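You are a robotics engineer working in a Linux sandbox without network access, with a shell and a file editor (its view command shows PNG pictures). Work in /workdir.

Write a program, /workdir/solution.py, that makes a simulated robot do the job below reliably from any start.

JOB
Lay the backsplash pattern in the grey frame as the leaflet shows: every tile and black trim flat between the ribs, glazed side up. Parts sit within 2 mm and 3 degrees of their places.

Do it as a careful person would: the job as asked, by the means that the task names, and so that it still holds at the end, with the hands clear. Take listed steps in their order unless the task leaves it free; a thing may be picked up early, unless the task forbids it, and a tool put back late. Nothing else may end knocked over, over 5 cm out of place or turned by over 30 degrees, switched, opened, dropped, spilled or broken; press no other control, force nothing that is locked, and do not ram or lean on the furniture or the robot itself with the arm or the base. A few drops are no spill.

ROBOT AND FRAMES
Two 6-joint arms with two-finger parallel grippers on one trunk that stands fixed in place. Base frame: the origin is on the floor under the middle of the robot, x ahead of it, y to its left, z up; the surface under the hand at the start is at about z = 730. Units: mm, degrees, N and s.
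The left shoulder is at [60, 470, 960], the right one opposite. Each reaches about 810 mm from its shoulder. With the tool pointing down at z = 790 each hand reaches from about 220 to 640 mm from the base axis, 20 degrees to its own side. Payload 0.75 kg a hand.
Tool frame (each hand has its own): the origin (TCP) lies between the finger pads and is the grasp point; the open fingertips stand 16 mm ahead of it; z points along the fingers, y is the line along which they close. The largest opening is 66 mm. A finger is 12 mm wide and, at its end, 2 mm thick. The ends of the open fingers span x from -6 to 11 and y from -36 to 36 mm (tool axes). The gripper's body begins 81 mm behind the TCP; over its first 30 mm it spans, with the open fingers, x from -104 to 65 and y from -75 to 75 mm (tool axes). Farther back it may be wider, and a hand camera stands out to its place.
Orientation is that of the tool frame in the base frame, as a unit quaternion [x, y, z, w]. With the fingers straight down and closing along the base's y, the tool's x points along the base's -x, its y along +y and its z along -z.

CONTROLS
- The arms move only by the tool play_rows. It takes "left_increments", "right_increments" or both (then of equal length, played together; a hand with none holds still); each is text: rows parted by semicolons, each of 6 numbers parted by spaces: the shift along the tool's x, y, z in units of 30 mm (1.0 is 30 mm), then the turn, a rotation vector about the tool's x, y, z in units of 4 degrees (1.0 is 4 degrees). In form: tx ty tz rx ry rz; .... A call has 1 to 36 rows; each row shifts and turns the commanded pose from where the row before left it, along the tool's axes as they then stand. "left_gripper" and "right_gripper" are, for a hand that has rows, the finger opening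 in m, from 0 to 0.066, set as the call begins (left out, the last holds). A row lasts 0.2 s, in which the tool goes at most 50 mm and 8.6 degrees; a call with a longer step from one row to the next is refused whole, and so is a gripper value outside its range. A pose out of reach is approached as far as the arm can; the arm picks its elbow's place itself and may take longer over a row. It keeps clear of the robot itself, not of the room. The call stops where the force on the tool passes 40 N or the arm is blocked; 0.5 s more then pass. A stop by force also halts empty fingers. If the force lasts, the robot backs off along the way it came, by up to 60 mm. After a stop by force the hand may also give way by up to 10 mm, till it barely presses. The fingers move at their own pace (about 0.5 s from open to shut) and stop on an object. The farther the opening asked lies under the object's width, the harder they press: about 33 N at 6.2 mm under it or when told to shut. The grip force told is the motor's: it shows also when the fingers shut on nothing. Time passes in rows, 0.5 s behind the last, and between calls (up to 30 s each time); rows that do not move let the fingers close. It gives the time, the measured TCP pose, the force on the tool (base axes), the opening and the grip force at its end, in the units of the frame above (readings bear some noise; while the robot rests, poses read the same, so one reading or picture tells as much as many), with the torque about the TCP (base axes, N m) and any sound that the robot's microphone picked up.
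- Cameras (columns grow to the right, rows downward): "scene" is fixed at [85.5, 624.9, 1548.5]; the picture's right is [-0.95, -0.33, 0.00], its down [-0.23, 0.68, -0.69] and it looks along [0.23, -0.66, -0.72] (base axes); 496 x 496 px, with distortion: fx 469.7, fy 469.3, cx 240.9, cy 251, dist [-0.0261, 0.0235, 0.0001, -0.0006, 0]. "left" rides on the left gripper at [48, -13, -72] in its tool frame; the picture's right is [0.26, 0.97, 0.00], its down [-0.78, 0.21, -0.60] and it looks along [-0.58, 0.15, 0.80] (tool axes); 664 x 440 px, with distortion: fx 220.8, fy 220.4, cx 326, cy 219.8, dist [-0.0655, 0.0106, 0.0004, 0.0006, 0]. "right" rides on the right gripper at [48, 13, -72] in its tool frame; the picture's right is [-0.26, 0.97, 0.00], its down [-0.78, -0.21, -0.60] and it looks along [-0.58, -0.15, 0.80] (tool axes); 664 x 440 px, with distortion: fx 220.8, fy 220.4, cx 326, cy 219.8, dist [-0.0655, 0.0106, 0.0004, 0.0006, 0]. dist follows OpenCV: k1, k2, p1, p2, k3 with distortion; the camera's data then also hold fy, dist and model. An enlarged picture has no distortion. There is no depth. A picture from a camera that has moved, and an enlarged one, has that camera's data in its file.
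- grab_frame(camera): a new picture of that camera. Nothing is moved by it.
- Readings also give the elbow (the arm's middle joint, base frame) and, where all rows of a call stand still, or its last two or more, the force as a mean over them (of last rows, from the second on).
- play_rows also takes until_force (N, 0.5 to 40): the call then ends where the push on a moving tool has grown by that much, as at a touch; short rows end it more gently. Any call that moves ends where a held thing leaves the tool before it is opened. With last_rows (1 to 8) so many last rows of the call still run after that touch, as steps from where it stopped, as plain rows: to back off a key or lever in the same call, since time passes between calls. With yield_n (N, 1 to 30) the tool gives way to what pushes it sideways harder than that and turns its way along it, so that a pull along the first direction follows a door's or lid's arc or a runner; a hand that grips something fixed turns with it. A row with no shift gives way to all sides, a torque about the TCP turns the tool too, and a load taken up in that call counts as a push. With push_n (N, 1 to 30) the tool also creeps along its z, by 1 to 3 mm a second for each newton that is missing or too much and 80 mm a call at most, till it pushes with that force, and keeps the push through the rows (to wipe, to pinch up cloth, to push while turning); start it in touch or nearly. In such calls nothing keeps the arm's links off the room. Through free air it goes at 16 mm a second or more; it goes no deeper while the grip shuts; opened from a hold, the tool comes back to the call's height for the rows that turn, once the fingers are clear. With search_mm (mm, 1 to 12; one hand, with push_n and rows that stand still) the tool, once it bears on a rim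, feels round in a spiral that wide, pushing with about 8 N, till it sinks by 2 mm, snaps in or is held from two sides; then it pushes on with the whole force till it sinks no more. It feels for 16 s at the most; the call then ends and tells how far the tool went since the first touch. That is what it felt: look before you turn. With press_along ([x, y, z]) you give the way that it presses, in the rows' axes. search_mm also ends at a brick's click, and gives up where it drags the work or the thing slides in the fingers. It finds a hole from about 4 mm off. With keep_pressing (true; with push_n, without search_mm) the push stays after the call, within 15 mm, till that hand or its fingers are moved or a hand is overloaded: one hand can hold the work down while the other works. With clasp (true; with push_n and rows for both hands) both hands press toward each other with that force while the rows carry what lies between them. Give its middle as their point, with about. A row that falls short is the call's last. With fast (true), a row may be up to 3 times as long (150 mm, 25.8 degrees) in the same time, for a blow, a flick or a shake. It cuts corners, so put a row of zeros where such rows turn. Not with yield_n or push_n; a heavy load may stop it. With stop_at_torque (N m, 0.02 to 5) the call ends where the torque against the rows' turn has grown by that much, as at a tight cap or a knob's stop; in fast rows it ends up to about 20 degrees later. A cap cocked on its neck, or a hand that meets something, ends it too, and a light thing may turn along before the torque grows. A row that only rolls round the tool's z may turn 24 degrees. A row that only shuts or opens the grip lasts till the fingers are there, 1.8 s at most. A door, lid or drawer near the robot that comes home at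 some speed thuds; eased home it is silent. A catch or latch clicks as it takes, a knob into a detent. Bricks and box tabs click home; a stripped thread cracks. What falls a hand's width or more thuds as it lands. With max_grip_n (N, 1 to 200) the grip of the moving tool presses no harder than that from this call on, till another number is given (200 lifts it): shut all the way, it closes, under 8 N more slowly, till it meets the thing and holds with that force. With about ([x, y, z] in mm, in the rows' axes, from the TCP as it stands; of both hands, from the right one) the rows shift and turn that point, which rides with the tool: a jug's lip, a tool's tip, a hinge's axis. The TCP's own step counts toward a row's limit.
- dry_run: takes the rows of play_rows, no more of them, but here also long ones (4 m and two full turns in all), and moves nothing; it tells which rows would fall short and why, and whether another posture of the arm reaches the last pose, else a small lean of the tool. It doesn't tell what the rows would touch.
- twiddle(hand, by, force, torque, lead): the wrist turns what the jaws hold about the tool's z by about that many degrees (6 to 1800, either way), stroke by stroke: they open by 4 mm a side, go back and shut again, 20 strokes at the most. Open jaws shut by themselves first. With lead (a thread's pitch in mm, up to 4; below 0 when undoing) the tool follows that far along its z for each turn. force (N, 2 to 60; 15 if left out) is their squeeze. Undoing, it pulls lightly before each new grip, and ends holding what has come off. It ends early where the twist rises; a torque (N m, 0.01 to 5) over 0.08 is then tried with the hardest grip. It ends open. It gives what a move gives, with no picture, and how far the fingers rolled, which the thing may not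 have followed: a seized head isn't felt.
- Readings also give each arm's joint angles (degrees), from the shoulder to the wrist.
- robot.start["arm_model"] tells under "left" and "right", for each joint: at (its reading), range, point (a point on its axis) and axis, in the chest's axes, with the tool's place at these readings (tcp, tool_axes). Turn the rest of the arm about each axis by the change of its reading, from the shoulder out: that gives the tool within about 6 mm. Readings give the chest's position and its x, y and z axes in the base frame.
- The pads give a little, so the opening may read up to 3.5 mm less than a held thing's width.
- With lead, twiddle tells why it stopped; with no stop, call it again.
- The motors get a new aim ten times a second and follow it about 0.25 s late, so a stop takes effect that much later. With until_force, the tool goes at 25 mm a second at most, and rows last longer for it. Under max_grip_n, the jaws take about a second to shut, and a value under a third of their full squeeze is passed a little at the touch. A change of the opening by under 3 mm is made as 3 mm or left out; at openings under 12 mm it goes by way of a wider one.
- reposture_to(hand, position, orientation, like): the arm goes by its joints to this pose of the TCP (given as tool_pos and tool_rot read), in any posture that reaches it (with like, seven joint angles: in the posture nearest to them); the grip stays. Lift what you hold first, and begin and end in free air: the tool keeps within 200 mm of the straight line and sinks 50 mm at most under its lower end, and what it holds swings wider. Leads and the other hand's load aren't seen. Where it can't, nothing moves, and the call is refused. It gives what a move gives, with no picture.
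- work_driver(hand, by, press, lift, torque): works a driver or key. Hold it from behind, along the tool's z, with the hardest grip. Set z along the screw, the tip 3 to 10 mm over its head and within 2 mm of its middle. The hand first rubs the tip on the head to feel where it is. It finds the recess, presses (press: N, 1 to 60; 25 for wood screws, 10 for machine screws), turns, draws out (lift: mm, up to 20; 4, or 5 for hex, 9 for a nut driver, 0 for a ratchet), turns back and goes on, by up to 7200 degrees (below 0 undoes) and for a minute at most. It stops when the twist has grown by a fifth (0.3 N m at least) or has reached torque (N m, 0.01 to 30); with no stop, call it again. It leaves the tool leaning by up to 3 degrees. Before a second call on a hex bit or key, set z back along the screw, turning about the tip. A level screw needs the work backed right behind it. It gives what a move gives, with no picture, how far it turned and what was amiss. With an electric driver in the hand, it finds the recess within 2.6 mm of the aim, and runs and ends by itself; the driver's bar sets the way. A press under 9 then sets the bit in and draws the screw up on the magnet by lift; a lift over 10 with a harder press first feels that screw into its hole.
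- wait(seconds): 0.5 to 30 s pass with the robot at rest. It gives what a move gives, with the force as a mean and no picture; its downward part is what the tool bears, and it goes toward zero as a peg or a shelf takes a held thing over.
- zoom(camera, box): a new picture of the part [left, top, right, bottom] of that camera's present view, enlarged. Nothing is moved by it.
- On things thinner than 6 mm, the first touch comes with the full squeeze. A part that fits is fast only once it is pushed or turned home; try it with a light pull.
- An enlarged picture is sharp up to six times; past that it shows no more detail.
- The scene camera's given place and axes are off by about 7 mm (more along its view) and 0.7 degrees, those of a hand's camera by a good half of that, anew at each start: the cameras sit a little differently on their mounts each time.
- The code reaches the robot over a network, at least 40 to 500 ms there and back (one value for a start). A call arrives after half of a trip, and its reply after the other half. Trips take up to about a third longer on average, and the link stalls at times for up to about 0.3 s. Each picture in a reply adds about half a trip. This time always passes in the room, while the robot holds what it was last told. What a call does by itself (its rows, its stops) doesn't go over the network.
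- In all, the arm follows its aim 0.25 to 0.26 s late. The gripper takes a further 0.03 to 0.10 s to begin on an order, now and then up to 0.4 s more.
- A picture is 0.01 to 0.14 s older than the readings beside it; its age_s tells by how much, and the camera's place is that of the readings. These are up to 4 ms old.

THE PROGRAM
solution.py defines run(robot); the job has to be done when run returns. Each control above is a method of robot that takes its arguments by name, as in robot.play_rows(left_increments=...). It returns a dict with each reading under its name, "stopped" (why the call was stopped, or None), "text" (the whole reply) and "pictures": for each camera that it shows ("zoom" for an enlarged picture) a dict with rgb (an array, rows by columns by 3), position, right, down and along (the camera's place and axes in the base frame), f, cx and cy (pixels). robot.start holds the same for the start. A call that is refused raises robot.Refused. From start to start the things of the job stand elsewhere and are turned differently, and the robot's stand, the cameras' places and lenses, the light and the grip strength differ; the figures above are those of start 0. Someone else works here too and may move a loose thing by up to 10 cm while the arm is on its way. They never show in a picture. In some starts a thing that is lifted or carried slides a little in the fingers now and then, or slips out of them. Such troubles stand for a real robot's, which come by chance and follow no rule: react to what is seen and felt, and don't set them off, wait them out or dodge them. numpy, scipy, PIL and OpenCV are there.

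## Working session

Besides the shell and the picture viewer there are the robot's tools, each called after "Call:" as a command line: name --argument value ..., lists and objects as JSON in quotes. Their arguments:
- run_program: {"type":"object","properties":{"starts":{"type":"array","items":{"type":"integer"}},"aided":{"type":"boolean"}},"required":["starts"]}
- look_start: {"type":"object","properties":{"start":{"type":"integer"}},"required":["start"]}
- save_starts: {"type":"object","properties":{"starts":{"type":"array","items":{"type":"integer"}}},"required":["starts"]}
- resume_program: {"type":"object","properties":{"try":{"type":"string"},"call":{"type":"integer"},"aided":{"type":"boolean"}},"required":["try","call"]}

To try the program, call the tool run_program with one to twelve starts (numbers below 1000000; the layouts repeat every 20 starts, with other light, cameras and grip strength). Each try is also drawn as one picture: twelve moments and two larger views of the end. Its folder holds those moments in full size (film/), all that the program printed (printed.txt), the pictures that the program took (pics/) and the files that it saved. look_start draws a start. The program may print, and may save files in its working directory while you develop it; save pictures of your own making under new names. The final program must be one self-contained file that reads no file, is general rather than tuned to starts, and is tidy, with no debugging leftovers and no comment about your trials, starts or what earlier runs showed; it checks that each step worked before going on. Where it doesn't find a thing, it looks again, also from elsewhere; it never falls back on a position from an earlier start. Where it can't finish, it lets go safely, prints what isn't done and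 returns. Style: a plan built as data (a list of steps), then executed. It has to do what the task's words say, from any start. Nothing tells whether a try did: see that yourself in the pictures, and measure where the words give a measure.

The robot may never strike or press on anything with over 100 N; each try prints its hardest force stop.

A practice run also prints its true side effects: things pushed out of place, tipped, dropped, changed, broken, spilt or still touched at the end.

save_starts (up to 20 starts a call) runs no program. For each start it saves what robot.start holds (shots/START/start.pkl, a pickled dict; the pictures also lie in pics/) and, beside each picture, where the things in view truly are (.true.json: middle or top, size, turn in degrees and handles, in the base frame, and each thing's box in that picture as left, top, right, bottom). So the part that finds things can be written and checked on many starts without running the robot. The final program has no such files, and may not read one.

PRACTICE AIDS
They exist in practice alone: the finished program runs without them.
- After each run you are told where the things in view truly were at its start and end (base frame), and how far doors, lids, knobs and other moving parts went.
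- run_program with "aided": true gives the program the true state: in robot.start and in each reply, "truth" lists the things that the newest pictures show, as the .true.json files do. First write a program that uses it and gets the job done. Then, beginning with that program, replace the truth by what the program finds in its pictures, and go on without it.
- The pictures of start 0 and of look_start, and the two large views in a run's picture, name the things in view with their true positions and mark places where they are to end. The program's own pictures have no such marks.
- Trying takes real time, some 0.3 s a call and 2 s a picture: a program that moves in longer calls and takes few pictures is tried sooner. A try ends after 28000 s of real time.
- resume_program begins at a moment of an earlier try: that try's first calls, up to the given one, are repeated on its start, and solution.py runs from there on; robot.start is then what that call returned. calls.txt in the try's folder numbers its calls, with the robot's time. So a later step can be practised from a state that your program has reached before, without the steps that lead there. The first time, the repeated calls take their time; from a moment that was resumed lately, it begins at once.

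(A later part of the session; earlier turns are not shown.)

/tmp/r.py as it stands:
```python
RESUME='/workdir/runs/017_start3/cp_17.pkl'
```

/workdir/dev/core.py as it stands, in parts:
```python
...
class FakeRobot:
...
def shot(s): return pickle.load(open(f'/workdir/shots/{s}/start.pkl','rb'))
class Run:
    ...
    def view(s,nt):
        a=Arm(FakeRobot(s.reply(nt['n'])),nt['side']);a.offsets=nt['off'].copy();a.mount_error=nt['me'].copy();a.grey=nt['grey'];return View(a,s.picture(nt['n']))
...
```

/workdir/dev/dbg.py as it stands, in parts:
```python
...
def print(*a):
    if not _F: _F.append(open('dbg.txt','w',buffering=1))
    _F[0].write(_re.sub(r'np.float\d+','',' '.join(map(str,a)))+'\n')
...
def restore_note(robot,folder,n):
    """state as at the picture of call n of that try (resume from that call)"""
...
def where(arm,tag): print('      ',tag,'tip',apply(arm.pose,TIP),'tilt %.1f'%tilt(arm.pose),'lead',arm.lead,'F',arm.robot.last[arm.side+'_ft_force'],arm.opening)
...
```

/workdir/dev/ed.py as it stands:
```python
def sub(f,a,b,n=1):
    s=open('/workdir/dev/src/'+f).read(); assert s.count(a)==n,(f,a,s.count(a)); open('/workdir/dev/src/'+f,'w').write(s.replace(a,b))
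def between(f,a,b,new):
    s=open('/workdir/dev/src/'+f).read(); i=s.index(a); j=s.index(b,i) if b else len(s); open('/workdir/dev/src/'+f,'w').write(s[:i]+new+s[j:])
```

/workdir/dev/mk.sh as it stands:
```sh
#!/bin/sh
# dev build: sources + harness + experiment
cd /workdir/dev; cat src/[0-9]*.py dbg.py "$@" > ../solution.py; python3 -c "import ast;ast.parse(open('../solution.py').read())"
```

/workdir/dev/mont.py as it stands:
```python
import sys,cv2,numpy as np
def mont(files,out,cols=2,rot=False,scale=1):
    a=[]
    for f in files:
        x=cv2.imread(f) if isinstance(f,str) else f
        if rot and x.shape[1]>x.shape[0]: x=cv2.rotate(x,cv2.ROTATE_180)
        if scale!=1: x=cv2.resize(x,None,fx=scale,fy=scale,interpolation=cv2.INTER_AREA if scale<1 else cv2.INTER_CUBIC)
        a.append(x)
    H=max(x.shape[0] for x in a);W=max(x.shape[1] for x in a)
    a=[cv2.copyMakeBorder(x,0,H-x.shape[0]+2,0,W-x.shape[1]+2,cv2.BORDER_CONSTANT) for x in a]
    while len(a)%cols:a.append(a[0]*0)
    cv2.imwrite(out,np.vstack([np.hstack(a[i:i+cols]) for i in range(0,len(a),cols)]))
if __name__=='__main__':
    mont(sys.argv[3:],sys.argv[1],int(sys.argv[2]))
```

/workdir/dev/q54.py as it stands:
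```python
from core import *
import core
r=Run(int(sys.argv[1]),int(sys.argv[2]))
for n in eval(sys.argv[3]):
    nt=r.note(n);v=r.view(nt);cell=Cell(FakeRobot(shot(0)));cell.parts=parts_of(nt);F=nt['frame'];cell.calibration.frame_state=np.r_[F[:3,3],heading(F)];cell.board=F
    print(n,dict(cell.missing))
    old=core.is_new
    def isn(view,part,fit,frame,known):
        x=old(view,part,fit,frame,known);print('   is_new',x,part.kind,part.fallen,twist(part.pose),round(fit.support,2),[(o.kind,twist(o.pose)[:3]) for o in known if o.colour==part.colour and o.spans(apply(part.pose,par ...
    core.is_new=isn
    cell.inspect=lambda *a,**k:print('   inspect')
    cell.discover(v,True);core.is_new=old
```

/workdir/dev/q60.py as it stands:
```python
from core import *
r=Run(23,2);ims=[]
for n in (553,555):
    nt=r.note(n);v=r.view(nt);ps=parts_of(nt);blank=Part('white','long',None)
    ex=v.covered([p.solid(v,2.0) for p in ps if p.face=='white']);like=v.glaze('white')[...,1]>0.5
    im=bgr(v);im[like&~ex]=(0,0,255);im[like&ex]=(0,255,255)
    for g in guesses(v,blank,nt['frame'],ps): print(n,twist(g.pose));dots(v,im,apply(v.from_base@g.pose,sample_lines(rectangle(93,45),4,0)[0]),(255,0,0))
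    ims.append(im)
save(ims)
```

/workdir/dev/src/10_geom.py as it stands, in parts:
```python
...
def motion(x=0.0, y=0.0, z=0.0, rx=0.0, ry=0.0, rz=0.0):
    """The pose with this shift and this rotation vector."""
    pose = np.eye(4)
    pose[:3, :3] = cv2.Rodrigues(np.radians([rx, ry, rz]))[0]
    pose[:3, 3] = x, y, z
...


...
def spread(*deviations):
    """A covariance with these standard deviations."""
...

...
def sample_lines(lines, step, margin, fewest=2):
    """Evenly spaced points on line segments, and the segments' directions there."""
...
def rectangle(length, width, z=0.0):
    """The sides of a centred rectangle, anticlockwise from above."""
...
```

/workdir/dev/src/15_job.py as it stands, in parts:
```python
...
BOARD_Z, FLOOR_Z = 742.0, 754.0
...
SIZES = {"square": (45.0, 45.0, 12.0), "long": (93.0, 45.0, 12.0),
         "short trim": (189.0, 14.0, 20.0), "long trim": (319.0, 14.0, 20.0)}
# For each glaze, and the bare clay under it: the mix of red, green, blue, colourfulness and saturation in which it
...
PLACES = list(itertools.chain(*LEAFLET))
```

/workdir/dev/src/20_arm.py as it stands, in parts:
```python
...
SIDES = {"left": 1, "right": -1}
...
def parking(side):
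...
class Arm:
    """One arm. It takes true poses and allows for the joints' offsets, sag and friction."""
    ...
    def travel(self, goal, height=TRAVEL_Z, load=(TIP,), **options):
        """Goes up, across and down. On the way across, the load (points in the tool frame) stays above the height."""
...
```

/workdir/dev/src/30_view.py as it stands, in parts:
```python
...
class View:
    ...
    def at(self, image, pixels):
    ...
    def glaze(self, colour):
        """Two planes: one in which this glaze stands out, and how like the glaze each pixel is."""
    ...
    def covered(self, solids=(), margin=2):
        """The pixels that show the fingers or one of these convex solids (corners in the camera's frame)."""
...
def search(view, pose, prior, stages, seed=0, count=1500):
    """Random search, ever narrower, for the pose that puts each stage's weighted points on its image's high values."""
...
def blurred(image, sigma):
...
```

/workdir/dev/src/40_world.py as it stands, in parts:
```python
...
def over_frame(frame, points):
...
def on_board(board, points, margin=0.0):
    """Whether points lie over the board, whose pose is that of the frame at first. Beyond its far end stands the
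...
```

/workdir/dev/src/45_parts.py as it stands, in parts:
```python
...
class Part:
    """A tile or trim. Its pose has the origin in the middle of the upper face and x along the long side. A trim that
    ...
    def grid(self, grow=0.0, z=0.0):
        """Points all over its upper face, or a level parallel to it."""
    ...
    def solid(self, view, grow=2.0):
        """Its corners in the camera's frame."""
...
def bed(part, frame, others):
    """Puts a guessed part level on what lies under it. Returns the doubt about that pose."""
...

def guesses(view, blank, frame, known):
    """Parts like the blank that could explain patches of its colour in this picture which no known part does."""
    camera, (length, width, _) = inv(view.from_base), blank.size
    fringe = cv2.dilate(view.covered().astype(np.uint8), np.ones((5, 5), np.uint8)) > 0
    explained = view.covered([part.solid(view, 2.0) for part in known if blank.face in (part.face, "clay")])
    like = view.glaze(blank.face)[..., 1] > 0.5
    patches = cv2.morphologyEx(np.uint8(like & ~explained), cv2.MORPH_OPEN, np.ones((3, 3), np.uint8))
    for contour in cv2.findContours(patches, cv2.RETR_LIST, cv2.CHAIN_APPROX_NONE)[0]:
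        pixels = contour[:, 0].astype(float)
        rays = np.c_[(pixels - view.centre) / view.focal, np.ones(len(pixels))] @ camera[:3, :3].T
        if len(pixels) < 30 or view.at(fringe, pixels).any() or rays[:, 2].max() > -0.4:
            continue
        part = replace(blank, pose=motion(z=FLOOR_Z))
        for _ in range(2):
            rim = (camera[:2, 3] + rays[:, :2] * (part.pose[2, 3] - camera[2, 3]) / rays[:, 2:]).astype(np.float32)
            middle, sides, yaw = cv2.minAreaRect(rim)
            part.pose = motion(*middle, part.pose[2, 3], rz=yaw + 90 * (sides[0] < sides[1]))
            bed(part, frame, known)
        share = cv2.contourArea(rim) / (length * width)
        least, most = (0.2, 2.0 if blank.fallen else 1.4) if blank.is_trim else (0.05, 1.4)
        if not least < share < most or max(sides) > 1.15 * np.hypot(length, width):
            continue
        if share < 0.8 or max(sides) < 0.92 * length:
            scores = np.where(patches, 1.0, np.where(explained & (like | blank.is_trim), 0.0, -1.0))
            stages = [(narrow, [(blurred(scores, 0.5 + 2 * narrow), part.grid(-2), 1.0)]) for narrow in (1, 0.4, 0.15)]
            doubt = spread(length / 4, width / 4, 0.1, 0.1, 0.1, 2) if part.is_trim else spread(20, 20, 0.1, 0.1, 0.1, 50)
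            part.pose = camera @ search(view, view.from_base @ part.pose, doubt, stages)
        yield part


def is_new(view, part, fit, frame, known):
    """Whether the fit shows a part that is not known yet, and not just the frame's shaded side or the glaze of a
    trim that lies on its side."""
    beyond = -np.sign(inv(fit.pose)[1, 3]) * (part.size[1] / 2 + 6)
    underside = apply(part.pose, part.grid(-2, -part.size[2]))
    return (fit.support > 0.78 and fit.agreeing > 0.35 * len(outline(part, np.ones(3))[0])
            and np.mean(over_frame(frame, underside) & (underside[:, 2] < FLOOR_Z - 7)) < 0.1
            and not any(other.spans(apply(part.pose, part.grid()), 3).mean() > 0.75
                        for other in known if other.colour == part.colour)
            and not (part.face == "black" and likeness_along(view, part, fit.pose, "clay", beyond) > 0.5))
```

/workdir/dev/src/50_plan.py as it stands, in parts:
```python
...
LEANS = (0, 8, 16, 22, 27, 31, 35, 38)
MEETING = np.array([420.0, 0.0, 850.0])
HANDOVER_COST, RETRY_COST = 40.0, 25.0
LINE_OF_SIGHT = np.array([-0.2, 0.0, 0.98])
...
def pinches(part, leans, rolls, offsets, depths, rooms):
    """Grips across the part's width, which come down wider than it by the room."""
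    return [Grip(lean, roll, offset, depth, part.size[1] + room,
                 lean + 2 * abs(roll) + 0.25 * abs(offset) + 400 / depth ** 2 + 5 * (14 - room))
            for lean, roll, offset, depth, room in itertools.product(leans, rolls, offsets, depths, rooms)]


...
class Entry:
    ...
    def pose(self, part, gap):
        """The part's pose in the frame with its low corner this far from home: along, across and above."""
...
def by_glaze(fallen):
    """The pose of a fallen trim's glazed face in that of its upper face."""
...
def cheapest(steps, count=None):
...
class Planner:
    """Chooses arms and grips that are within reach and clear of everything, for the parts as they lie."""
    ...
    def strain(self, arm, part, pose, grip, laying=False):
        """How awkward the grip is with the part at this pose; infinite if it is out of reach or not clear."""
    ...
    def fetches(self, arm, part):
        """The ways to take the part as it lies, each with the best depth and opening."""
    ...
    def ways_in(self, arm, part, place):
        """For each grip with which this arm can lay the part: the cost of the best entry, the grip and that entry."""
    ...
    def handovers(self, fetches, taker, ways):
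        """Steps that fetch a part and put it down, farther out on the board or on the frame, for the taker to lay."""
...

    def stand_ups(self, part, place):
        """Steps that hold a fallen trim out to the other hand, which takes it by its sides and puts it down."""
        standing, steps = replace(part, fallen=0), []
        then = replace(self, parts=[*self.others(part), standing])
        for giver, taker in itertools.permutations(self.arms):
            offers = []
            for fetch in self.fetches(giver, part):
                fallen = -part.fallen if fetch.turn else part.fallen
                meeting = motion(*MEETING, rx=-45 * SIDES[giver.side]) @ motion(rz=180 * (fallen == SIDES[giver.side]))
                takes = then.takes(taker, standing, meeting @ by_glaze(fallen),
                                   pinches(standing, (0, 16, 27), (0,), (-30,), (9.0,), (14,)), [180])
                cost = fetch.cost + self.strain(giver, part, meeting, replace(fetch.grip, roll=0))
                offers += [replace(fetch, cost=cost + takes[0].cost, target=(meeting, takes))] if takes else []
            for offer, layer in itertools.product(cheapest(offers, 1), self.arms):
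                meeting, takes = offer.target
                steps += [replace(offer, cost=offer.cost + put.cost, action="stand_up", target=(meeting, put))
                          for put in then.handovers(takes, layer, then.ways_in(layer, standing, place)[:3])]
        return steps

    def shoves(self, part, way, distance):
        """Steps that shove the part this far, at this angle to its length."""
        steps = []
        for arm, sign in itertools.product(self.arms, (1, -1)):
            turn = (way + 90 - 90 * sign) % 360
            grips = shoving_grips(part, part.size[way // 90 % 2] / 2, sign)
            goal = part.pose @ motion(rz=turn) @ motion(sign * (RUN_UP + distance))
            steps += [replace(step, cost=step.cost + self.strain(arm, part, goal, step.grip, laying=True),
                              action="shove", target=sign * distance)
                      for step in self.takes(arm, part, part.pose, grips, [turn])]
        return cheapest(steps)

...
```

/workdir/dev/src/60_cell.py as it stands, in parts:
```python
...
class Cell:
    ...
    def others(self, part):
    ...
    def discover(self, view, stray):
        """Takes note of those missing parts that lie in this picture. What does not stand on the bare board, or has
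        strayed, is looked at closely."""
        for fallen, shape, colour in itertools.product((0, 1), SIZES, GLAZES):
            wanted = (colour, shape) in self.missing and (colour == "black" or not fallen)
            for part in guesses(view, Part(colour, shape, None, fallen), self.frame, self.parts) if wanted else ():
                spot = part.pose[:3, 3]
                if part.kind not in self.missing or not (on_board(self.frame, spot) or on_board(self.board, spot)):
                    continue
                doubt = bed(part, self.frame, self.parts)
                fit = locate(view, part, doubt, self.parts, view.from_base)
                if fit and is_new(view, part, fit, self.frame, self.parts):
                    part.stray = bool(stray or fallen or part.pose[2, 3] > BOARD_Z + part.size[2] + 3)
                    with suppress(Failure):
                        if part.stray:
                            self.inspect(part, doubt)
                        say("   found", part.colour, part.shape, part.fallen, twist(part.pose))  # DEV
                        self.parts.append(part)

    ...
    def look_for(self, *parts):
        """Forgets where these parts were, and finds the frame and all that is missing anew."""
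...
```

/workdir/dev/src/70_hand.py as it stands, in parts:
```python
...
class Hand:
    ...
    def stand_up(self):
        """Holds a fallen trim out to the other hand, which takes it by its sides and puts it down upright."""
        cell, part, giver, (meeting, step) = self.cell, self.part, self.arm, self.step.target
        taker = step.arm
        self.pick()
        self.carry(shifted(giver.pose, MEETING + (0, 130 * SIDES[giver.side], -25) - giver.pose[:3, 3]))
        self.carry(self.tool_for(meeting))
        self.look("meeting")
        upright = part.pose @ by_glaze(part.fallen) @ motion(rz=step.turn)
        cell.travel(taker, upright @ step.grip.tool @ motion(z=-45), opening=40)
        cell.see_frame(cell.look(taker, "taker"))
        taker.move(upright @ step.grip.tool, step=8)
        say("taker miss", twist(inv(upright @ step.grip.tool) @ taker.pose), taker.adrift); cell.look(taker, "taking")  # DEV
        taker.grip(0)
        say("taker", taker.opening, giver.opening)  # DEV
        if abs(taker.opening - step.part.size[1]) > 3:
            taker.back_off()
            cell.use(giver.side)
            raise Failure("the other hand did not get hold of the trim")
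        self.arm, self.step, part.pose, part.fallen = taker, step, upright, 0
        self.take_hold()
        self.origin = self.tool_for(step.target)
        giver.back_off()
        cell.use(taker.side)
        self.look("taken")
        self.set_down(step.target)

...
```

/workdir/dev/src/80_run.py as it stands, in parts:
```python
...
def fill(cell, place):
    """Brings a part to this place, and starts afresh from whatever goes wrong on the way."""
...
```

View /workdir/v/a.png

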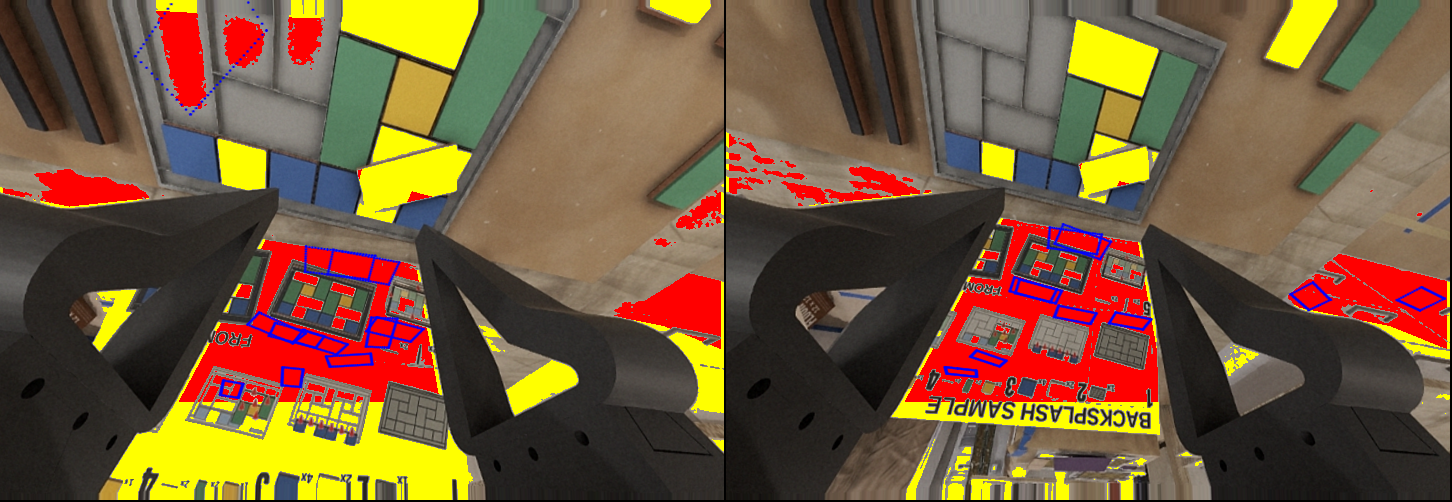

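```bash
cd /workdir/dev; cat > q59.py <<'E'
from core import *
arms=[Arm(FakeRobot(shot(0)),h) for h in SIDES]
pl=Planner(arms,motion(405,0,754),motion(405,0,754),[],Counter());giver,taker=arms
for x,z in ((420,850),(380,850)):
  for fallen in (1,-1):
   for psi in (-40,-25,0,25,40):
    part=Part('black','long trim',np.eye(4),fallen);st=replace(part,fallen=0)
    m=motion(x,0,z,rz=psi)@motion(rx=-45)@motion(rz=180*(fallen==1));U=m@by_glaze(fallen)
    print(x,fallen,psi,'giver',['%.0f'%pl.strain(giver,part,m,g) for g in pinches(part,(0,8,16,22,27,35),(0,),(-25,),(6,),(14,))],
      'taker 180',['%.0f'%pl.strain(taker,st,U@motion(rz=180),g) for g in pinches(st,(0,16),(0,),(-30,),(9,),(14,))],'taker 0',['%.0f'%pl.strain(taker,st,U,g) for g in pinches(st,(0,-16),(0,),(30,),(9,),(14,))])
E
python3 q59.py
```

```text
420 1 -40 giver ['inf', 'inf', 'inf', 'inf', 'inf', 'inf'] taker 180 ['inf', 'inf'] taker 0 ['inf', '1']
420 1 -25 giver ['inf', 'inf', 'inf', 'inf', 'inf', 'inf'] taker 180 ['2', 'inf'] taker 0 ['10', 'inf']
420 1 0 giver ['inf', 'inf', 'inf', 'inf', 'inf', 'inf'] taker 180 ['0', 'inf'] taker 0 ['inf', 'inf']
420 1 25 giver ['10', '11', 'inf', 'inf', 'inf', 'inf'] taker 180 ['1', '2'] taker 0 ['inf', '10']
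420 1 40 giver ['inf', '10', '11', 'inf', 'inf', 'inf'] taker 180 ['1', '2'] taker 0 ['inf', '10']
420 -1 -40 giver ['1', '1', '2', '2', '3', '4'] taker 180 ['inf', 'inf'] taker 0 ['inf', '1']
420 -1 -25 giver ['1', '1', '2', '2', '3', 'inf'] taker 180 ['11', 'inf'] taker 0 ['1', '1']
420 -1 0 giver ['0', '0', '1', 'inf', 'inf', 'inf'] taker 180 ['inf', 'inf'] taker 0 ['0', '1']
420 -1 25 giver ['2', 'inf', '10', 'inf', 'inf', 'inf'] taker 180 ['inf', 'inf'] taker 0 ['5', 'inf']
420 -1 40 giver ['inf', '10', '11', 'inf', 'inf', 'inf'] taker 180 ['inf', 'inf'] taker 0 ['inf', 'inf']
380 1 -40 giver ['inf', 'inf', 'inf', 'inf', 'inf', 'inf'] taker 180 ['inf', 'inf'] taker 0 ['inf', '0']
380 1 -25 giver ['inf', 'inf', 'inf', 'inf', 'inf', 'inf'] taker 180 ['inf', 'inf'] taker 0 ['inf', '0']
380 1 0 giver ['inf', 'inf', 'inf', 'inf', 'inf', 'inf'] taker 180 ['0', 'inf'] taker 0 ['inf', 'inf']
380 1 25 giver ['11', 'inf', 'inf', 'inf', 'inf', 'inf'] taker 180 ['1', '2'] taker 0 ['inf', '10']
380 1 40 giver ['inf', 'inf', 'inf', 'inf', 'inf', 'inf'] taker 180 ['1', '2'] taker 0 ['11', '10']
380 -1 -40 giver ['1', '2', '2', '3', '3', '4'] taker 180 ['inf', 'inf'] taker 0 ['inf', '0']
380 -1 -25 giver ['1', '1', '2', '3', '3', 'inf'] taker 180 ['inf', 'inf'] taker 0 ['1', '0']
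380 -1 0 giver ['0', '1', 'inf', 'inf', 'inf', 'inf'] taker 180 ['inf', 'inf'] taker 0 ['0', '0']
380 -1 25 giver ['inf', 'inf', 'inf', 'inf', 'inf', 'inf'] taker 180 ['inf', 'inf'] taker 0 ['1', 'inf']
380 -1 40 giver ['inf', 'inf', 'inf', 'inf', 'inf', 'inf'] taker 180 ['inf', 'inf'] taker 0 ['12', 'inf']
```

```bash
cd /workdir/dev; cat > q59.py <<'E'
from core import *
arms=[Arm(FakeRobot(shot(0)),h) for h in SIDES]
pl=Planner(arms,motion(405,0,754),motion(405,0,754),[],Counter());giver,taker=arms
fallen=1;part=Part('black','long trim',np.eye(4),fallen);st=replace(part,fallen=0)
for x,y,z in itertools.product((330,380,420),(0,80,-60),(850,900)):
  for roll in (35,45,55):
   for psi in range(-180,180,15):
    m=motion(x,y,z,rz=psi)@motion(rx=-roll)@motion(rz=180);U=m@by_glaze(fallen)
    G=[g.lean for g in pinches(part,(0,8,16,22,27,31,35),(0,),(-25,),(6,),(14,)) if pl.strain(giver,part,m,g)<25]
    if not G or max(G)<22: continue
    T=[(t,g.lean) for t,gs in ((180,pinches(st,(0,16),(0,),(-30,),(9,),(14,))),(0,pinches(st,(0,-16),(0,),(30,),(9,),(14,)))) for g in gs if pl.strain(taker,st,U@motion(rz=t),g)<25]
    if T: print(x,y,z,roll,psi,G,T)
E
python3 q59.py | head -70
```

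```text
330 0 850 35 0 [0, 8, 16, 22, 27, 31, 35] [(180, 0), (0, 0)]
330 0 850 35 15 [0, 8, 16, 22, 27, 31, 35] [(180, 0), (0, 0)]
330 0 850 35 30 [0, 8, 16, 22, 27, 31, 35] [(180, 0), (180, 16), (0, 0), (0, -16)]
330 0 850 35 45 [0, 8, 16, 22, 27, 31, 35] [(180, 0), (180, 16), (0, 0), (0, -16)]
330 0 850 35 60 [0, 8, 16, 22, 27, 31, 35] [(180, 0), (180, 16), (0, 0), (0, -16)]
330 0 850 35 75 [0, 8, 16, 22] [(180, 0), (180, 16), (0, -16)]
330 0 850 35 90 [0, 8, 16, 22, 27] [(180, 16), (0, -16)]
330 0 850 45 90 [0, 8, 16, 22, 27] [(180, 16), (0, -16)]
330 0 850 55 30 [22, 27] [(180, 0), (180, 16)]
330 0 900 35 0 [0, 8, 16, 22, 27, 31, 35] [(180, 0), (0, 0)]
330 0 900 35 15 [0, 8, 16, 22, 27, 31, 35] [(180, 0), (180, 16), (0, 0), (0, -16)]
330 0 900 35 30 [0, 8, 16, 22, 27, 31, 35] [(180, 0), (180, 16), (0, 0), (0, -16)]
330 0 900 35 45 [0, 8, 16, 22, 27, 31, 35] [(180, 0), (180, 16), (0, 0), (0, -16)]
330 0 900 35 60 [0, 8, 16, 22, 27, 31, 35] [(180, 0), (180, 16), (0, 0), (0, -16)]
330 0 900 35 75 [0, 8, 16, 22] [(180, 16), (0, -16)]
330 0 900 35 90 [0, 8, 16, 22, 27, 31] [(180, 16), (0, -16)]
330 0 900 45 30 [8, 16, 22] [(180, 0), (180, 16), (0, -16)]
330 0 900 45 45 [0, 16, 22] [(180, 0), (180, 16), (0, 0), (0, -16)]
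330 0 900 45 75 [0, 8, 16, 22] [(180, 0), (180, 16), (0, 0), (0, -16)]
330 0 900 45 90 [0, 8, 16, 22, 27, 31] [(180, 16), (0, -16)]
330 0 900 55 90 [0, 27] [(180, 16), (0, -16)]
330 80 850 35 30 [0, 8, 16, 22] [(180, 0), (180, 16), (0, 0), (0, -16)]
330 80 850 35 45 [0, 8, 16, 22, 27] [(180, 0), (180, 16), (0, 0), (0, -16)]
330 80 850 55 -45 [0, 8, 16, 22] [(180, 0), (0, 0)]
330 80 850 55 -30 [0, 8, 16, 22] [(180, 0), (180, 16), (0, 0), (0, -16)]
330 80 850 55 -15 [0, 8, 16, 22, 27] [(180, 0), (180, 16), (0, 0), (0, -16)]
330 80 850 55 0 [0, 8, 16, 22, 27] [(180, 0), (180, 16), (0, 0), (0, -16)]
330 80 850 55 15 [8, 16, 22, 27, 31, 35] [(180, 0), (180, 16), (0, 0), (0, -16)]
330 80 850 55 30 [22, 27, 31, 35] [(180, 0), (180, 16)]
330 80 850 55 45 [35] [(180, 0), (180, 16)]
330 80 900 35 15 [0, 8, 16, 22, 27, 31, 35] [(180, 0), (180, 16), (0, -16)]
330 80 900 35 30 [0, 8, 16, 22, 27, 31, 35] [(180, 0), (180, 16), (0, -16)]
330 80 900 35 45 [0, 8, 16, 22, 27, 31, 35] [(180, 0), (180, 16), (0, -16)]
330 80 900 35 60 [0, 8, 16, 22, 27, 31, 35] [(180, 16), (0, -16)]
330 80 900 55 45 [31] [(180, 0), (180, 16)]
330 -60 850 35 0 [0, 8, 16, 22, 27] [(180, 0), (0, 0)]
330 -60 850 35 15 [0, 8, 16, 22, 27, 31, 35] [(180, 0), (0, 0)]
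330 -60 850 35 30 [0, 8, 16, 22, 27, 31, 35] [(180, 0), (180, 16), (0, 0), (0, -16)]
330 -60 850 35 45 [0, 8, 16, 22, 27, 31, 35] [(180, 0), (180, 16), (0, 0), (0, -16)]
330 -60 850 35 60 [0, 8, 16, 22, 27, 31, 35] [(180, 0), (180, 16), (0, 0), (0, -16)]
330 -60 850 35 75 [0, 8, 16, 22] [(180, 0), (180, 16), (0, 0), (0, -16)]
330 -60 850 35 90 [0, 8, 16, 22, 27, 31] [(180, 16), (0, -16)]
330 -60 850 45 0 [35] [(180, 0)]
330 -60 850 45 75 [0, 8, 16, 22] [(180, 0), (180, 16), (0, 0), (0, -16)]
330 -60 850 45 90 [0, 8, 16, 22, 27, 31] [(180, 0), (180, 16), (0, 0), (0, -16)]
330 -60 850 45 105 [0, 8, 16, 22, 27, 31, 35] [(180, 16), (0, -16)]
330 -60 850 55 90 [0, 27] [(180, 0), (180, 16), (0, 0), (0, -16)]
330 -60 900 35 0 [0, 8, 16, 22, 27] [(180, 0), (0, 0)]
330 -60 900 35 15 [0, 8, 16, 22, 27, 31, 35] [(180, 0), (180, 16), (0, 0), (0, -16)]
330 -60 900 35 30 [0, 8, 16, 22, 27, 31, 35] [(180, 0), (180, 16), (0, 0), (0, -16)]
330 -60 900 35 45 [0, 8, 16, 22, 27, 31, 35] [(180, 0), (180, 16), (0, 0), (0, -16)]
330 -60 900 35 60 [0, 8, 16, 22, 27, 31, 35] [(180, 0), (180, 16), (0, 0), (0, -16)]
330 -60 900 35 75 [0, 8, 16, 22, 27] [(180, 0), (180, 16), (0, 0), (0, -16)]
330 -60 900 35 90 [0, 8, 16, 22, 27, 31, 35] [(180, 16), (0, -16)]
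330 -60 900 45 0 [0, 8, 16, 22, 27, 31, 35] [(180, 0)]
330 -60 900 45 15 [0, 8, 16, 22, 27, 31, 35] [(180, 0), (180, 16)]
330 -60 900 45 30 [0, 8, 16, 22, 27, 31, 35] [(180, 0), (180, 16), (0, 0), (0, -16)]
330 -60 900 45 45 [0, 8, 16, 22, 27, 31, 35] [(180, 0), (180, 16), (0, 0), (0, -16)]
330 -60 900 45 75 [0, 8, 16, 22] [(180, 0), (180, 16), (0, 0), (0, -16)]
330 -60 900 45 90 [0, 8, 16, 22, 27, 31, 35] [(180, 0), (180, 16), (0, 0), (0, -16)]
330 -60 900 45 105 [0, 8, 16, 22, 27, 31, 35] [(180, 16), (0, -16)]
330 -60 900 55 75 [0, 8, 16, 22] [(180, 0), (180, 16), (0, 0), (0, -16)]
330 -60 900 55 90 [0, 27, 31] [(180, 0), (180, 16), (0, 0), (0, -16)]
380 0 850 35 0 [0, 8, 16, 22, 27, 31] [(180, 0), (0, 0)]
380 0 850 35 15 [0, 8, 16, 22, 27, 31, 35] [(180, 0), (180, 16), (0, 0), (0, -16)]
380 0 850 35 30 [0, 8, 16, 22, 27, 31, 35] [(180, 0), (180, 16), (0, 0), (0, -16)]
380 0 850 35 45 [0, 8, 16, 22, 27, 31, 35] [(180, 0), (180, 16), (0, 0), (0, -16)]
380 0 850 35 60 [0, 8, 16, 22, 27, 31, 35] [(180, 0), (180, 16), (0, 0), (0, -16)]
380 0 850 35 75 [0, 8, 16, 22] [(180, 16), (0, -16)]
380 0 850 55 45 [31] [(180, 0), (180, 16), (0, -16)]Exception ignored on flushing sys.stdout:
BrokenPipeError: [Errno 32] Broken pipe
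```

```bash
cd /workdir/dev; cat > /tmp/p.py <<'E'
import sys;sys.path.insert(0,'/workdir/dev')
from ed import *
sub('50_plan.py','MEETING = np.array([420.0, 0.0, 850.0])\n','''# Where one hand holds a fallen trim out to the other: the place, the headings, and how far it is rolled toward upright.
MEETING, MEETING_YAWS, MEETING_ROLL = np.array([380.0, 0.0, 850.0]), (-30, 0, 30), 35
''')
between('50_plan.py','    def stand_ups(','    def shoves(self','''    def stand_ups(self, part, place):
        """Steps that hold a fallen trim out to the other hand, which takes it by its sides and puts it down."""
        standing, steps = replace(part, fallen=0), []
        then = replace(self, parts=[*self.others(part), standing])
        grips = {turn: pinches(standing, (0, 16 * away), (0,), (-30 * away,), (9.0,), (14,))
                 for turn, away in ((0, -1), (180, 1))}
        for giver, taker in itertools.permutations(self.arms):
            offers, sign = [], SIDES[giver.side]
            for fetch, yaw, turn in itertools.product(self.fetches(giver, part), MEETING_YAWS, grips):
                fallen = -part.fallen if fetch.turn else part.fallen
                meeting = motion(*MEETING, rz=yaw) @ motion(rx=-sign * MEETING_ROLL) @ motion(rz=180 * (fallen == sign))
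                cost = fetch.cost + self.strain(giver, part, meeting, replace(fetch.grip, roll=0))
                takes = then.takes(taker, standing, meeting @ by_glaze(fallen), grips[turn], [turn])
                offers += [replace(fetch, cost=cost + take.cost, target=(meeting, take)) for take in takes]
            for offer, layer in itertools.product(cheapest(offers, 1), self.arms):
                meeting, take = offer.target
                steps += [replace(offer, cost=offer.cost + put.cost, action="stand_up", target=(meeting, put))
                          for put in then.handovers([take], layer, then.ways_in(layer, standing, place)[:3])]
        return steps

''')
sub('50_plan.py','lean + 2 * abs(roll) + 0.25','abs(lean) + 2 * abs(roll) + 0.25')
sub('70_hand.py','MEETING + (0, 130 * SIDES[giver.side], -25)','MEETING + (40, 130 * SIDES[giver.side], -25)')
between('45_parts.py','def guesses(','def is_new(','''def guesses(view, blank, frame, board, known):
    """Parts like the blank that could explain patches of its colour in this picture which no known part does. A tile
    that lies on its own colour gives itself away by its side, which is a blemish on the tiles under it."""
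    camera, (length, width, _) = inv(view.from_base), blank.size
    fringe = cv2.dilate(view.covered().astype(np.uint8), np.ones((5, 5), np.uint8)) > 0
    alike = [part for part in known if blank.face in (part.face, "clay")]
    explained, like = view.covered([part.solid(view) for part in alike]), view.glaze(blank.face)[..., 1] > 0.5
    faces = view.covered([part.solid(view, -3.0)[::2] for part in alike if part.place and not part.is_trim], margin=0)
    patches, blemishes = (cv2.morphologyEx(np.uint8(mask), cv2.MORPH_OPEN, np.ones((size, size), np.uint8))
                          for mask, size in ((like & ~explained, 3), (faces & ~like & ~fringe & (not blank.is_trim), 2)))
    scores = np.where(patches, 1.0, np.where(explained & (like | blank.is_trim), 0.0, -1.0))
    for contour in cv2.findContours(patches | blemishes, cv2.RETR_LIST, cv2.CHAIN_APPROX_NONE)[0]:
        pixels = contour[:, 0].astype(float)
        rays = np.c_[(pixels - view.centre) / view.focal, np.ones(len(pixels))] @ camera[:3, :3].T
        if len(pixels) < 30 or view.at(fringe, pixels).any() or rays[:, 2].max() > -0.4:
            continue
        part = replace(blank, pose=motion(z=FLOOR_Z))
        for _ in range(2):
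            rim = (camera[:2, 3] + rays[:, :2] * (part.pose[2, 3] - camera[2, 3]) / rays[:, 2:]).astype(np.float32)
            middle, sides, yaw = cv2.minAreaRect(rim)
            part.pose = motion(*middle, part.pose[2, 3], rz=yaw + 90 * (sides[0] < sides[1]))
            bed(part, frame, known)
        share = cv2.contourArea(rim) / (length * width)
        least, most = (0.2, 2.0 if blank.fallen else 1.4) if blank.is_trim else (0.03, 1.4)
        if (not least < share < most or max(sides) > 1.15 * np.hypot(length, width)
                or not (on_board(board, part.pose[:3, 3]) or over_frame(frame, part.pose[:3, 3]))):
            continue
        if share < 0.8 or max(sides) < 0.92 * length:
            flanks = sample_lines(rectangle(length, width, -6.0), 3.0, 1.0)[0]
            stages = [(narrow, [(blurred(scores, 0.5 + 2 * narrow), part.grid(-2), 1.0),
                                (blurred(blemishes, 0.5 + 3 * narrow), flanks, 1.0)]) for narrow in (1, 0.4, 0.15)]
            doubt = spread(length / 4, width / 4, 0.1, 0.1, 0.1, 2) if part.is_trim else spread(20, 20, 0.1, 0.1, 0.1, 50)
            part.pose = camera @ search(view, view.from_base @ part.pose, doubt, stages)
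        yield part


''')
sub('60_cell.py','''Part(colour, shape, None, fallen), self.frame, self.parts) if wanted else ():
                spot = part.pose[:3, 3]
                if part.kind not in self.missing or not (on_board(self.frame, spot) or on_board(self.board, spot)):
                    continue
''','''blank, self.frame, self.board, self.parts) if wanted else ():
                if part.kind not in self.missing:
                    break
''')
sub('60_cell.py','''            wanted = (colour, shape) in self.missing and (colour == "black" or not fallen)
''','''            blank = Part(colour, shape, None, fallen)
            wanted = blank.kind in self.missing and (blank.is_trim or not fallen)
''')
E
python3 /tmp/p.py; sed -i "s/guesses(v,blank,nt\['frame'\],ps)/guesses(v,blank,nt['frame'],nt['frame'],ps)/; s/;im\[like&~ex\]=(0,0,255);im\[like&ex\]=(0,255,255)//" q60.py; python3 q54.py 23 2 "[551,553,555,557,559,561]" | cut -c1-220; python3 q41.py 1
```

```text
551 {('white', 'long'): 1}
   locate long [(np.float32(2.97), 116, 119, 0)] [-5.35 -0.74  1.03 -0.53 -0.92 -1.03]
   is_new True ('white', 'long') 0 [490.08 181.23 776.35   0.65  -1.1  119.95] 0.97 [(('white', 'long'), array([473.99, 189.64, 765.65])), (('white', 'square'), array([521.83, 165.69, 765.65]))]
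   inspect
      found white long 0 [490.08 181.23 776.35   0.65  -1.1  119.95]
553 {('white', 'long'): 1}
   locate long [(np.float32(3.0), 119, 119, 0)] [-1.22  0.91  1.59 -0.58 -0.66 -0.14]
   is_new True ('white', 'long') 0 [489.99 182.31 776.91   0.34  -1.01 119.63] 1.0 [(('white', 'long'), array([474.05, 189.59, 765.65])), (('white', 'square'), array([521.89, 165.63, 765.65]))]
   inspect
      found white long 0 [489.99 182.31 776.91   0.34  -1.01 119.63]
555 {('white', 'long'): 1}
   locate long [(np.float32(2.2), 57, 132, 0)] [ 11.82 -11.46   0.1    0.    -0.     4.42]
   locate long [(np.float32(3.0), 132, 132, 0)] [-3.91 -1.08 -0.11  0.01 -0.01 -0.72]
   is_new True ('white', 'long') 0 [490.02 181.69 777.54   0.01   0.01 119.24] 1.0 [(('white', 'long'), array([474.05, 189.59, 765.65])), (('white', 'square'), array([521.89, 165.63, 765.65]))]
   inspect
      found white long 0 [490.02 181.69 777.54   0.01   0.01 119.24]
557 {('white', 'long'): 1}
   locate long [(np.float32(3.0), 132, 132, 0)] [ 0.41  0.81 -0.18  0.02 -0.    1.1 ]
   is_new True ('white', 'long') 0 [489.97 181.61 777.47   0.01   0.02 119.37] 1.0 [(('white', 'long'), array([474.05, 189.59, 765.65])), (('white', 'square'), array([521.89, 165.63, 765.65]))]
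   inspect
      found white long 0 [489.97 181.61 777.47   0.01   0.02 119.37]
559 {('white', 'long'): 1}
   locate long [(np.float32(2.98), 122, 125, 0)] [-4.87  0.57 -0.02 -0.01 -0.01 -0.01]
   is_new True ('white', 'long') 0 [489.82 182.14 777.63   0.    -0.01 119.39] 0.98 [(('white', 'long'), array([474.05, 189.59, 765.65])), (('white', 'square'), array([521.89, 165.63, 765.65]))]
   inspect
      found white long 0 [489.82 182.14 777.63   0.    -0.01 119.39]
561 {('white', 'long'): 1}
   locate long [(np.float32(2.99), 131, 132, 0)] [-2.   -0.27  1.61 -0.34  0.1  -0.43]
   is_new True ('white', 'long') 0 [489.96 181.98 776.93  -0.3   -0.29 119.39] 0.99 [(('white', 'long'), array([474.05, 189.59, 765.65])), (('white', 'square'), array([521.89, 165.63, 765.65]))]
   inspect
      found white long 0 [489.96 181.98 776.93  -0.3   -0.29 119.39]
405 -60 far trim 2  | stand_up r 0/0/-25/6.0 c114 e78 taker 0 at [-72.  72.  32. -90.] | lay r 0/0/0/6.5 c21 e57 roll 12 out 18 q [ 56.  51. -42.] | shove r 20/0/-172/11
405 -60 left trim 3  | stand_up r 0/0/-25/6.0 c116 e83 taker 0 at [-72.  96.  32. -90.] | lay l 0/0/0/6.5 c18 e74 roll 12 out 18 q [ 50.  65. -54.] | shove l 20/0/-106/11
405 -60 right trim 1  | stand_up r 0/0/-25/6.0 c111 e118 taker 0 at [-72.  72.  32.   0.] | lay r 0/0/0/6.5 c19 e58 roll 12 out 18 q [35. 95. 47.] | shove r 20/0/-106/11.0
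405 -60 near trim 2  | stand_up r 0/0/-25/6.0 c117 e89 taker 0 at [-45. 205.   8.   0.] | lay l 0/0/0/6.5 c23 e97 roll 12 out 64 q [52. 59. 34.] | shove l 20/0/-172/11.0 
555 90 far trim 1  | lay l 0/0/-30/6.5 c62 e93 roll 22 out 112 q [58. 50. 58.] | shove l -20/-12/172/11.0 c35 e57 by -115
555 90 left trim 2  | stand_up r 27/15/-25/6.0 c222 e39 taker 0 at [-45. 205.   8.   0.] | lay l 0/0/0/6.5 c17 e85 roll 12 out 18 q [ 54.  57. -32.] | shove l 20/0/-106/
555 90 right trim 1  | stand_up r 0/0/-25/6.0 c170 e53 taker 0 at [ 20. 205.   8.   0.] | lay l 22/0/-30/6.5 c71 e97 roll 15 out 66 q [ 61.  44. -63.] | shove r 20/0/-106
555 90 near trim 1  | stand_up l 0/0/-25/6.0 c152 e53 taker 0 at [ -45. -275.    8.    0.] | lay r 16/0/-30/6.5 c57 e92 roll 12 out 112 q [ 57.  52. -54.] | shove r 20/0
505 40 far trim 2  | stand_up l 8/0/-25/6.0 c173 e57 taker 0 at [-72. -24.  32. -90.] | lay l 8/0/-30/6.5 c49 e63 roll 12 out 112 q [57. 50. 63.] | shove l -30/0/172/11
505 40 left trim 2  | stand_up l 16/0/-25/6.0 c163 e56 taker 0 at [-72. -48.  32.  90.] | lay l 8/0/-30/6.5 c34 e54 roll 12 out 18 q [ 41.  81. -47.] | shove l 20/0/-106
505 40 right trim 1  | stand_up r 0/0/-25/6.0 c143 e81 taker 0 at [-72. -48.  32.  90.] | lay r 8/0/-30/6.5 c34 e60 roll 12 out 18 q [52. 60. 51.] | shove r 20/0/-106/11.
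505 40 near trim 1  | stand_up r 22/0/-25/6.0 c148 e53 taker 0 at [-45. 205.   8.   0.] | lay l 0/0/0/6.5 c22 e92 roll 12 out 18 q [57. 51. 45.] | shove l 20/0/-172/11.0
405 40 far trim 2  | stand_up l 0/0/-25/6.0 c122 e81 taker 0 at [-24. -24.  32. -90.] | lay l 0/0/0/6.5 c21 e56 roll 12 out 64 q [52. 60. 43.] | shove l 20/0/-172/11.0 
405 40 left trim 2  | stand_up l 0/0/-25/6.0 c111 e70 taker 0 at [-72. -48.  32.  90.] | lay l 0/0/0/6.5 c17 e59 roll 12 out 18 q [ 37.  91. -48.] | shove l 20/0/-106/11
405 40 right trim 2  | stand_up r 0/0/-25/6.0 c108 e104 taker 0 at [-72. -24.  32. -90.] | lay r 0/0/0/6.5 c17 e56 roll 12 out 18 q [47. 71. 53.] | shove r 20/0/-106/11.0
405 40 near trim 2  | stand_up l 0/0/-25/6.0 c122 e54 taker 0 at [ -45. -205.    8.    0.] | lay r 0/0/0/6.5 c23 e101 roll 12 out 64 q [ 49.  67. -36.] | shove r 20/0/-1
```

```bash
cd /workdir/dev; cat > e32.py <<'E'
def main(robot):
    cell=restore_note(robot,FOLDER,CALL)
    if LOST: cell.look_for(*[p for p in cell.parts if p.stray and not p.place])
    for place in PLACES:
        if not any(p.place==place for p in cell.parts):
            fill(cell,place);COUNT.pop()
            if not COUNT: break
    for arm in cell.arms.values(): arm.travel(parking(arm.side))
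E
cat > rn.sh <<'E'
#!/bin/sh
# ./rn.sh FOLDER CALL LOST COUNT : go on from the picture taken at that call
cd /workdir/dev; echo "FOLDER='$1';CALL=$2;LOST=$3;COUNT=[0]*$4" > /tmp/r.py; ./mk.sh /tmp/r.py e32.py
E
chmod +x rn.sh; ./rn.sh 023_start3 809 0 1
```

```text
(no output)
```

Call:
resume_program --try "023_start3" --call 809

```text
start 3: the program ran to its end; ended at 1437 s after 69 calls; force stops 0; side effects: none; picture: runs/025_start3/film.png
truly, at the start (base frame, mm): setting frame middle [405.0, 40.0, 750.0], turned -90.0 degrees; long tile middle [355.0, 279.0, 748.0], turned 3.0 degrees; long tile middle [355.0, 445.0, 748.0], turned -2.0 degrees; long tile middle [473.0, 362.0, 748.0], turned 0.0 degrees; long tile middle [237.0, 279.0, 748.0], turned 2.0 degrees; square tile middle [407.0, -271.0, 748.0], turned -122.0 degrees; long tile middle [355.0, 362.0, 748.0], turned 3.0 degrees; long tile middle [473.0, 279.0, 748.0], turned -2.0 degrees; long tile middle [237.0, 362.0, 748.0], turned 0.0 degrees; long tile middle [473.0, 445.0, 748.0], turned 2.0 degrees; square tile middle [315.0, -365.0, 748.0], turned -93.0 degrees; square tile middle [235.0, -285.0, 748.0], turned -87.0 degrees; square tile middle [395.0, -365.0, 748.0], turned -92.0 degrees; square tile middle [475.0, -285.0, 748.0], turned -90.0 degrees; square tile middle [235.0, -365.0, 748.0], turned -88.0 degrees; square tile middle [475.0, -365.0, 748.0], turned -93.0 degrees
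truly, at the end (base frame, mm): setting frame middle [405.0, 40.0, 750.0], turned -90.0 degrees; long tile middle [429.0, -8.0, 760.0], turned -90.0 degrees; long tile middle [357.0, 160.0, 760.0], turned 0.0 degrees; long tile middle [357.0, 16.0, 760.0], turned 0.0 degrees; long tile middle [333.0, -56.0, 760.0], turned -90.0 degrees; square tile middle [381.0, 112.0, 760.0], turned -90.0 degrees; long tile middle [333.0, 88.0, 760.0], turned -90.0 degrees; long tile middle [405.0, 64.0, 760.0], turned 0.0 degrees; long tile middle [405.0, -80.0, 760.0], turned -180.0 degrees; long tile middle [429.0, 136.0, 760.0], turned -90.0 degrees; square tile middle [381.0, -32.0, 760.0], turned 0.0 degrees; square tile middle [477.0, 16.0, 760.0], turned -180.0 degrees; square tile middle [477.0, -32.0, 760.0], turned -90.0 degrees; square tile middle [477.0, 160.0, 760.0], turned 89.0 degrees; square tile middle [477.0, -80.0, 760.0], turned 0.0 degrees; square tile middle [477.0, 112.0, 760.0], turned 0.0 degrees
calls 878 s 139
```

```bash
cd /workdir/dev; cut -c1-200 ../runs/025_start3/dbg.txt | head -70
```

```text
   STEP right trim stand_up right 0/0/-25/6.0 call 809 
   frame right 638 670 moved [-0.04 -0.25 -0.35 -0.21 -0.15 -0.05]
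   part 104 105 moved [ 0.2   0.27 -0.61  0.    0.05 -0.09] 173.0
   frame right 538 573 moved [-0.14  0.06 -0.27 -0.18 -0.13 -0.07]
   part 97 97 moved [-0.33  0.08 -0.13 -0.   -0.01 -0.05] 10.0
   grasp miss [ 0.41  0.35 -0.33  0.16 -0.01  0.32]
   held 121 121 moved [ 0.42  0.47  0.06  0.04 -0.39 -0.3 ] 20.1
   held 120 121 moved [-0.04  0.03 -0.03 -0.12 -0.24  0.05] 20.1
   frame right 512 535 moved [-0.08  0.61  1.21 -0.11 -0.13 -0.04]
   frame left 693 694 moved [-0.27 -0.19  0.3  -0.22  0.22 -0.16]
   taker miss [-0.22  1.57 -0.97 -0.45 -0.03 -0.13] False
   taker 13.3 20.1
   held 71 74 moved [ 0.   -0.39 -0.01 -0.02  0.35 -0.47] 13.3
   frame left 359 359 moved [ 0.47  0.14  0.21 -0.09  0.19 -0.11]
   held 81 83 moved [ 2.56  0.17 -0.04  0.02 -0.24  0.05] 13.3
   frame left 539 561 moved [ 0.06  0.48 -0.19 -0.01  0.08  0.09]
   STEP right trim lay right 0/0/0/6.5 call 839 (array([1, 1]), 12, 0, (18.0))
   frame right 782 830 moved [-0.14  0.09 -0.76 -0.21 -0.13 -0.03]
   part 124 125 moved [0.86 0.49 0.12 0.   0.02 0.1 ] 16.0
   frame right 658 742 moved [-0.08  0.01 -0.27 -0.16 -0.14 -0.06]
   part 120 121 moved [ 0.13  0.08  0.13 -0.    0.03 -0.01] 17.0
   grasp miss [ 0.59 -0.61  0.2   0.04  0.16 -0.11]
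   held 70 70 moved [ 0.49 -0.06  0.09 -0.03 -0.35 -0.02] 13.3
   held 67 68 moved [ 0.3   0.07  0.05 -0.02 -0.06  0.04] 13.3
   frame right 249 277 moved [ 0.1   0.15  0.29  0.03 -0.12  0.04]
   gap above [17.68  4.19  9.3 ]
   frame right 130 178 moved [ 0.46 -0.01  0.58  0.23  0.08 -0.04]
   gap landed [18.74  3.76  1.54] [-0.38 -0.06  0.26] [ 0.08 -0.36 -0.05 -0.1  -0.45  0.24]
   gap across [16.78 -0.92  0.09] [-16.17   5.25   3.86 -12.04   1.75  -0.23] [ 0.42 -0.11 -1.    0.03  0.21  0.27]
   frame right 1057 1101 moved [ 0.15  0.56  0.45 -0.13 -0.1  -0.07]
   locate short trim [((2.95), 140, 148, 0)] [ 0.53  0.3   1.47  0.    0.34 -0.17]
   frame right 947 1007 moved [ 0.85  0.1   0.54 -0.19  0.01 -0.14]
   locate short trim [((2.98), 141, 144, 0)] [-0.59  0.12 -0.83  0.   -0.32 -0.13]
   SEAT right trim [17.42  0.95  6.06] [-17.34   0.45   3.26   0.     1.7   -0.3 ] [0.52 0.5  0.35 0.17 0.21 0.23] 
   STEP right trim shove right 20/0/-106.5/11.0 call 864 21.58659658223229
   frame right 449 475 moved [-0.19 -1.16 -0.14 -0.   -0.03  0.14]
   grasp miss [-0.7   0.62  0.13  0.06 -0.04  0.11]
   shoved [ 3.54  2.14 -0.13] [-0.46 -0.23 -0.76 -0.19 -0.07  0.35]
   frame right 1006 1044 moved [-0.13  0.4   0.45 -0.15 -0.1   0.01]
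   locate short trim [((2.99), 128, 129, 0)] [ 0.16  0.3   0.44  0.    0.34 -0.12]
   frame right 903 959 moved [ 0.68  0.11  0.42 -0.21  0.02 -0.08]
   locate short trim [((2.98), 121, 124, 0)] [-0.09  0.02 -0.01  0.01 -0.29 -0.11]
   SEAT right trim [0.08 0.68 0.41] [ 0.05  0.3   0.34  0.01  0.04 -0.23] [0.66 0.71 0.46 0.17 0.22 0.24] 
calls 878 real s 139 robot s 1436.8
```

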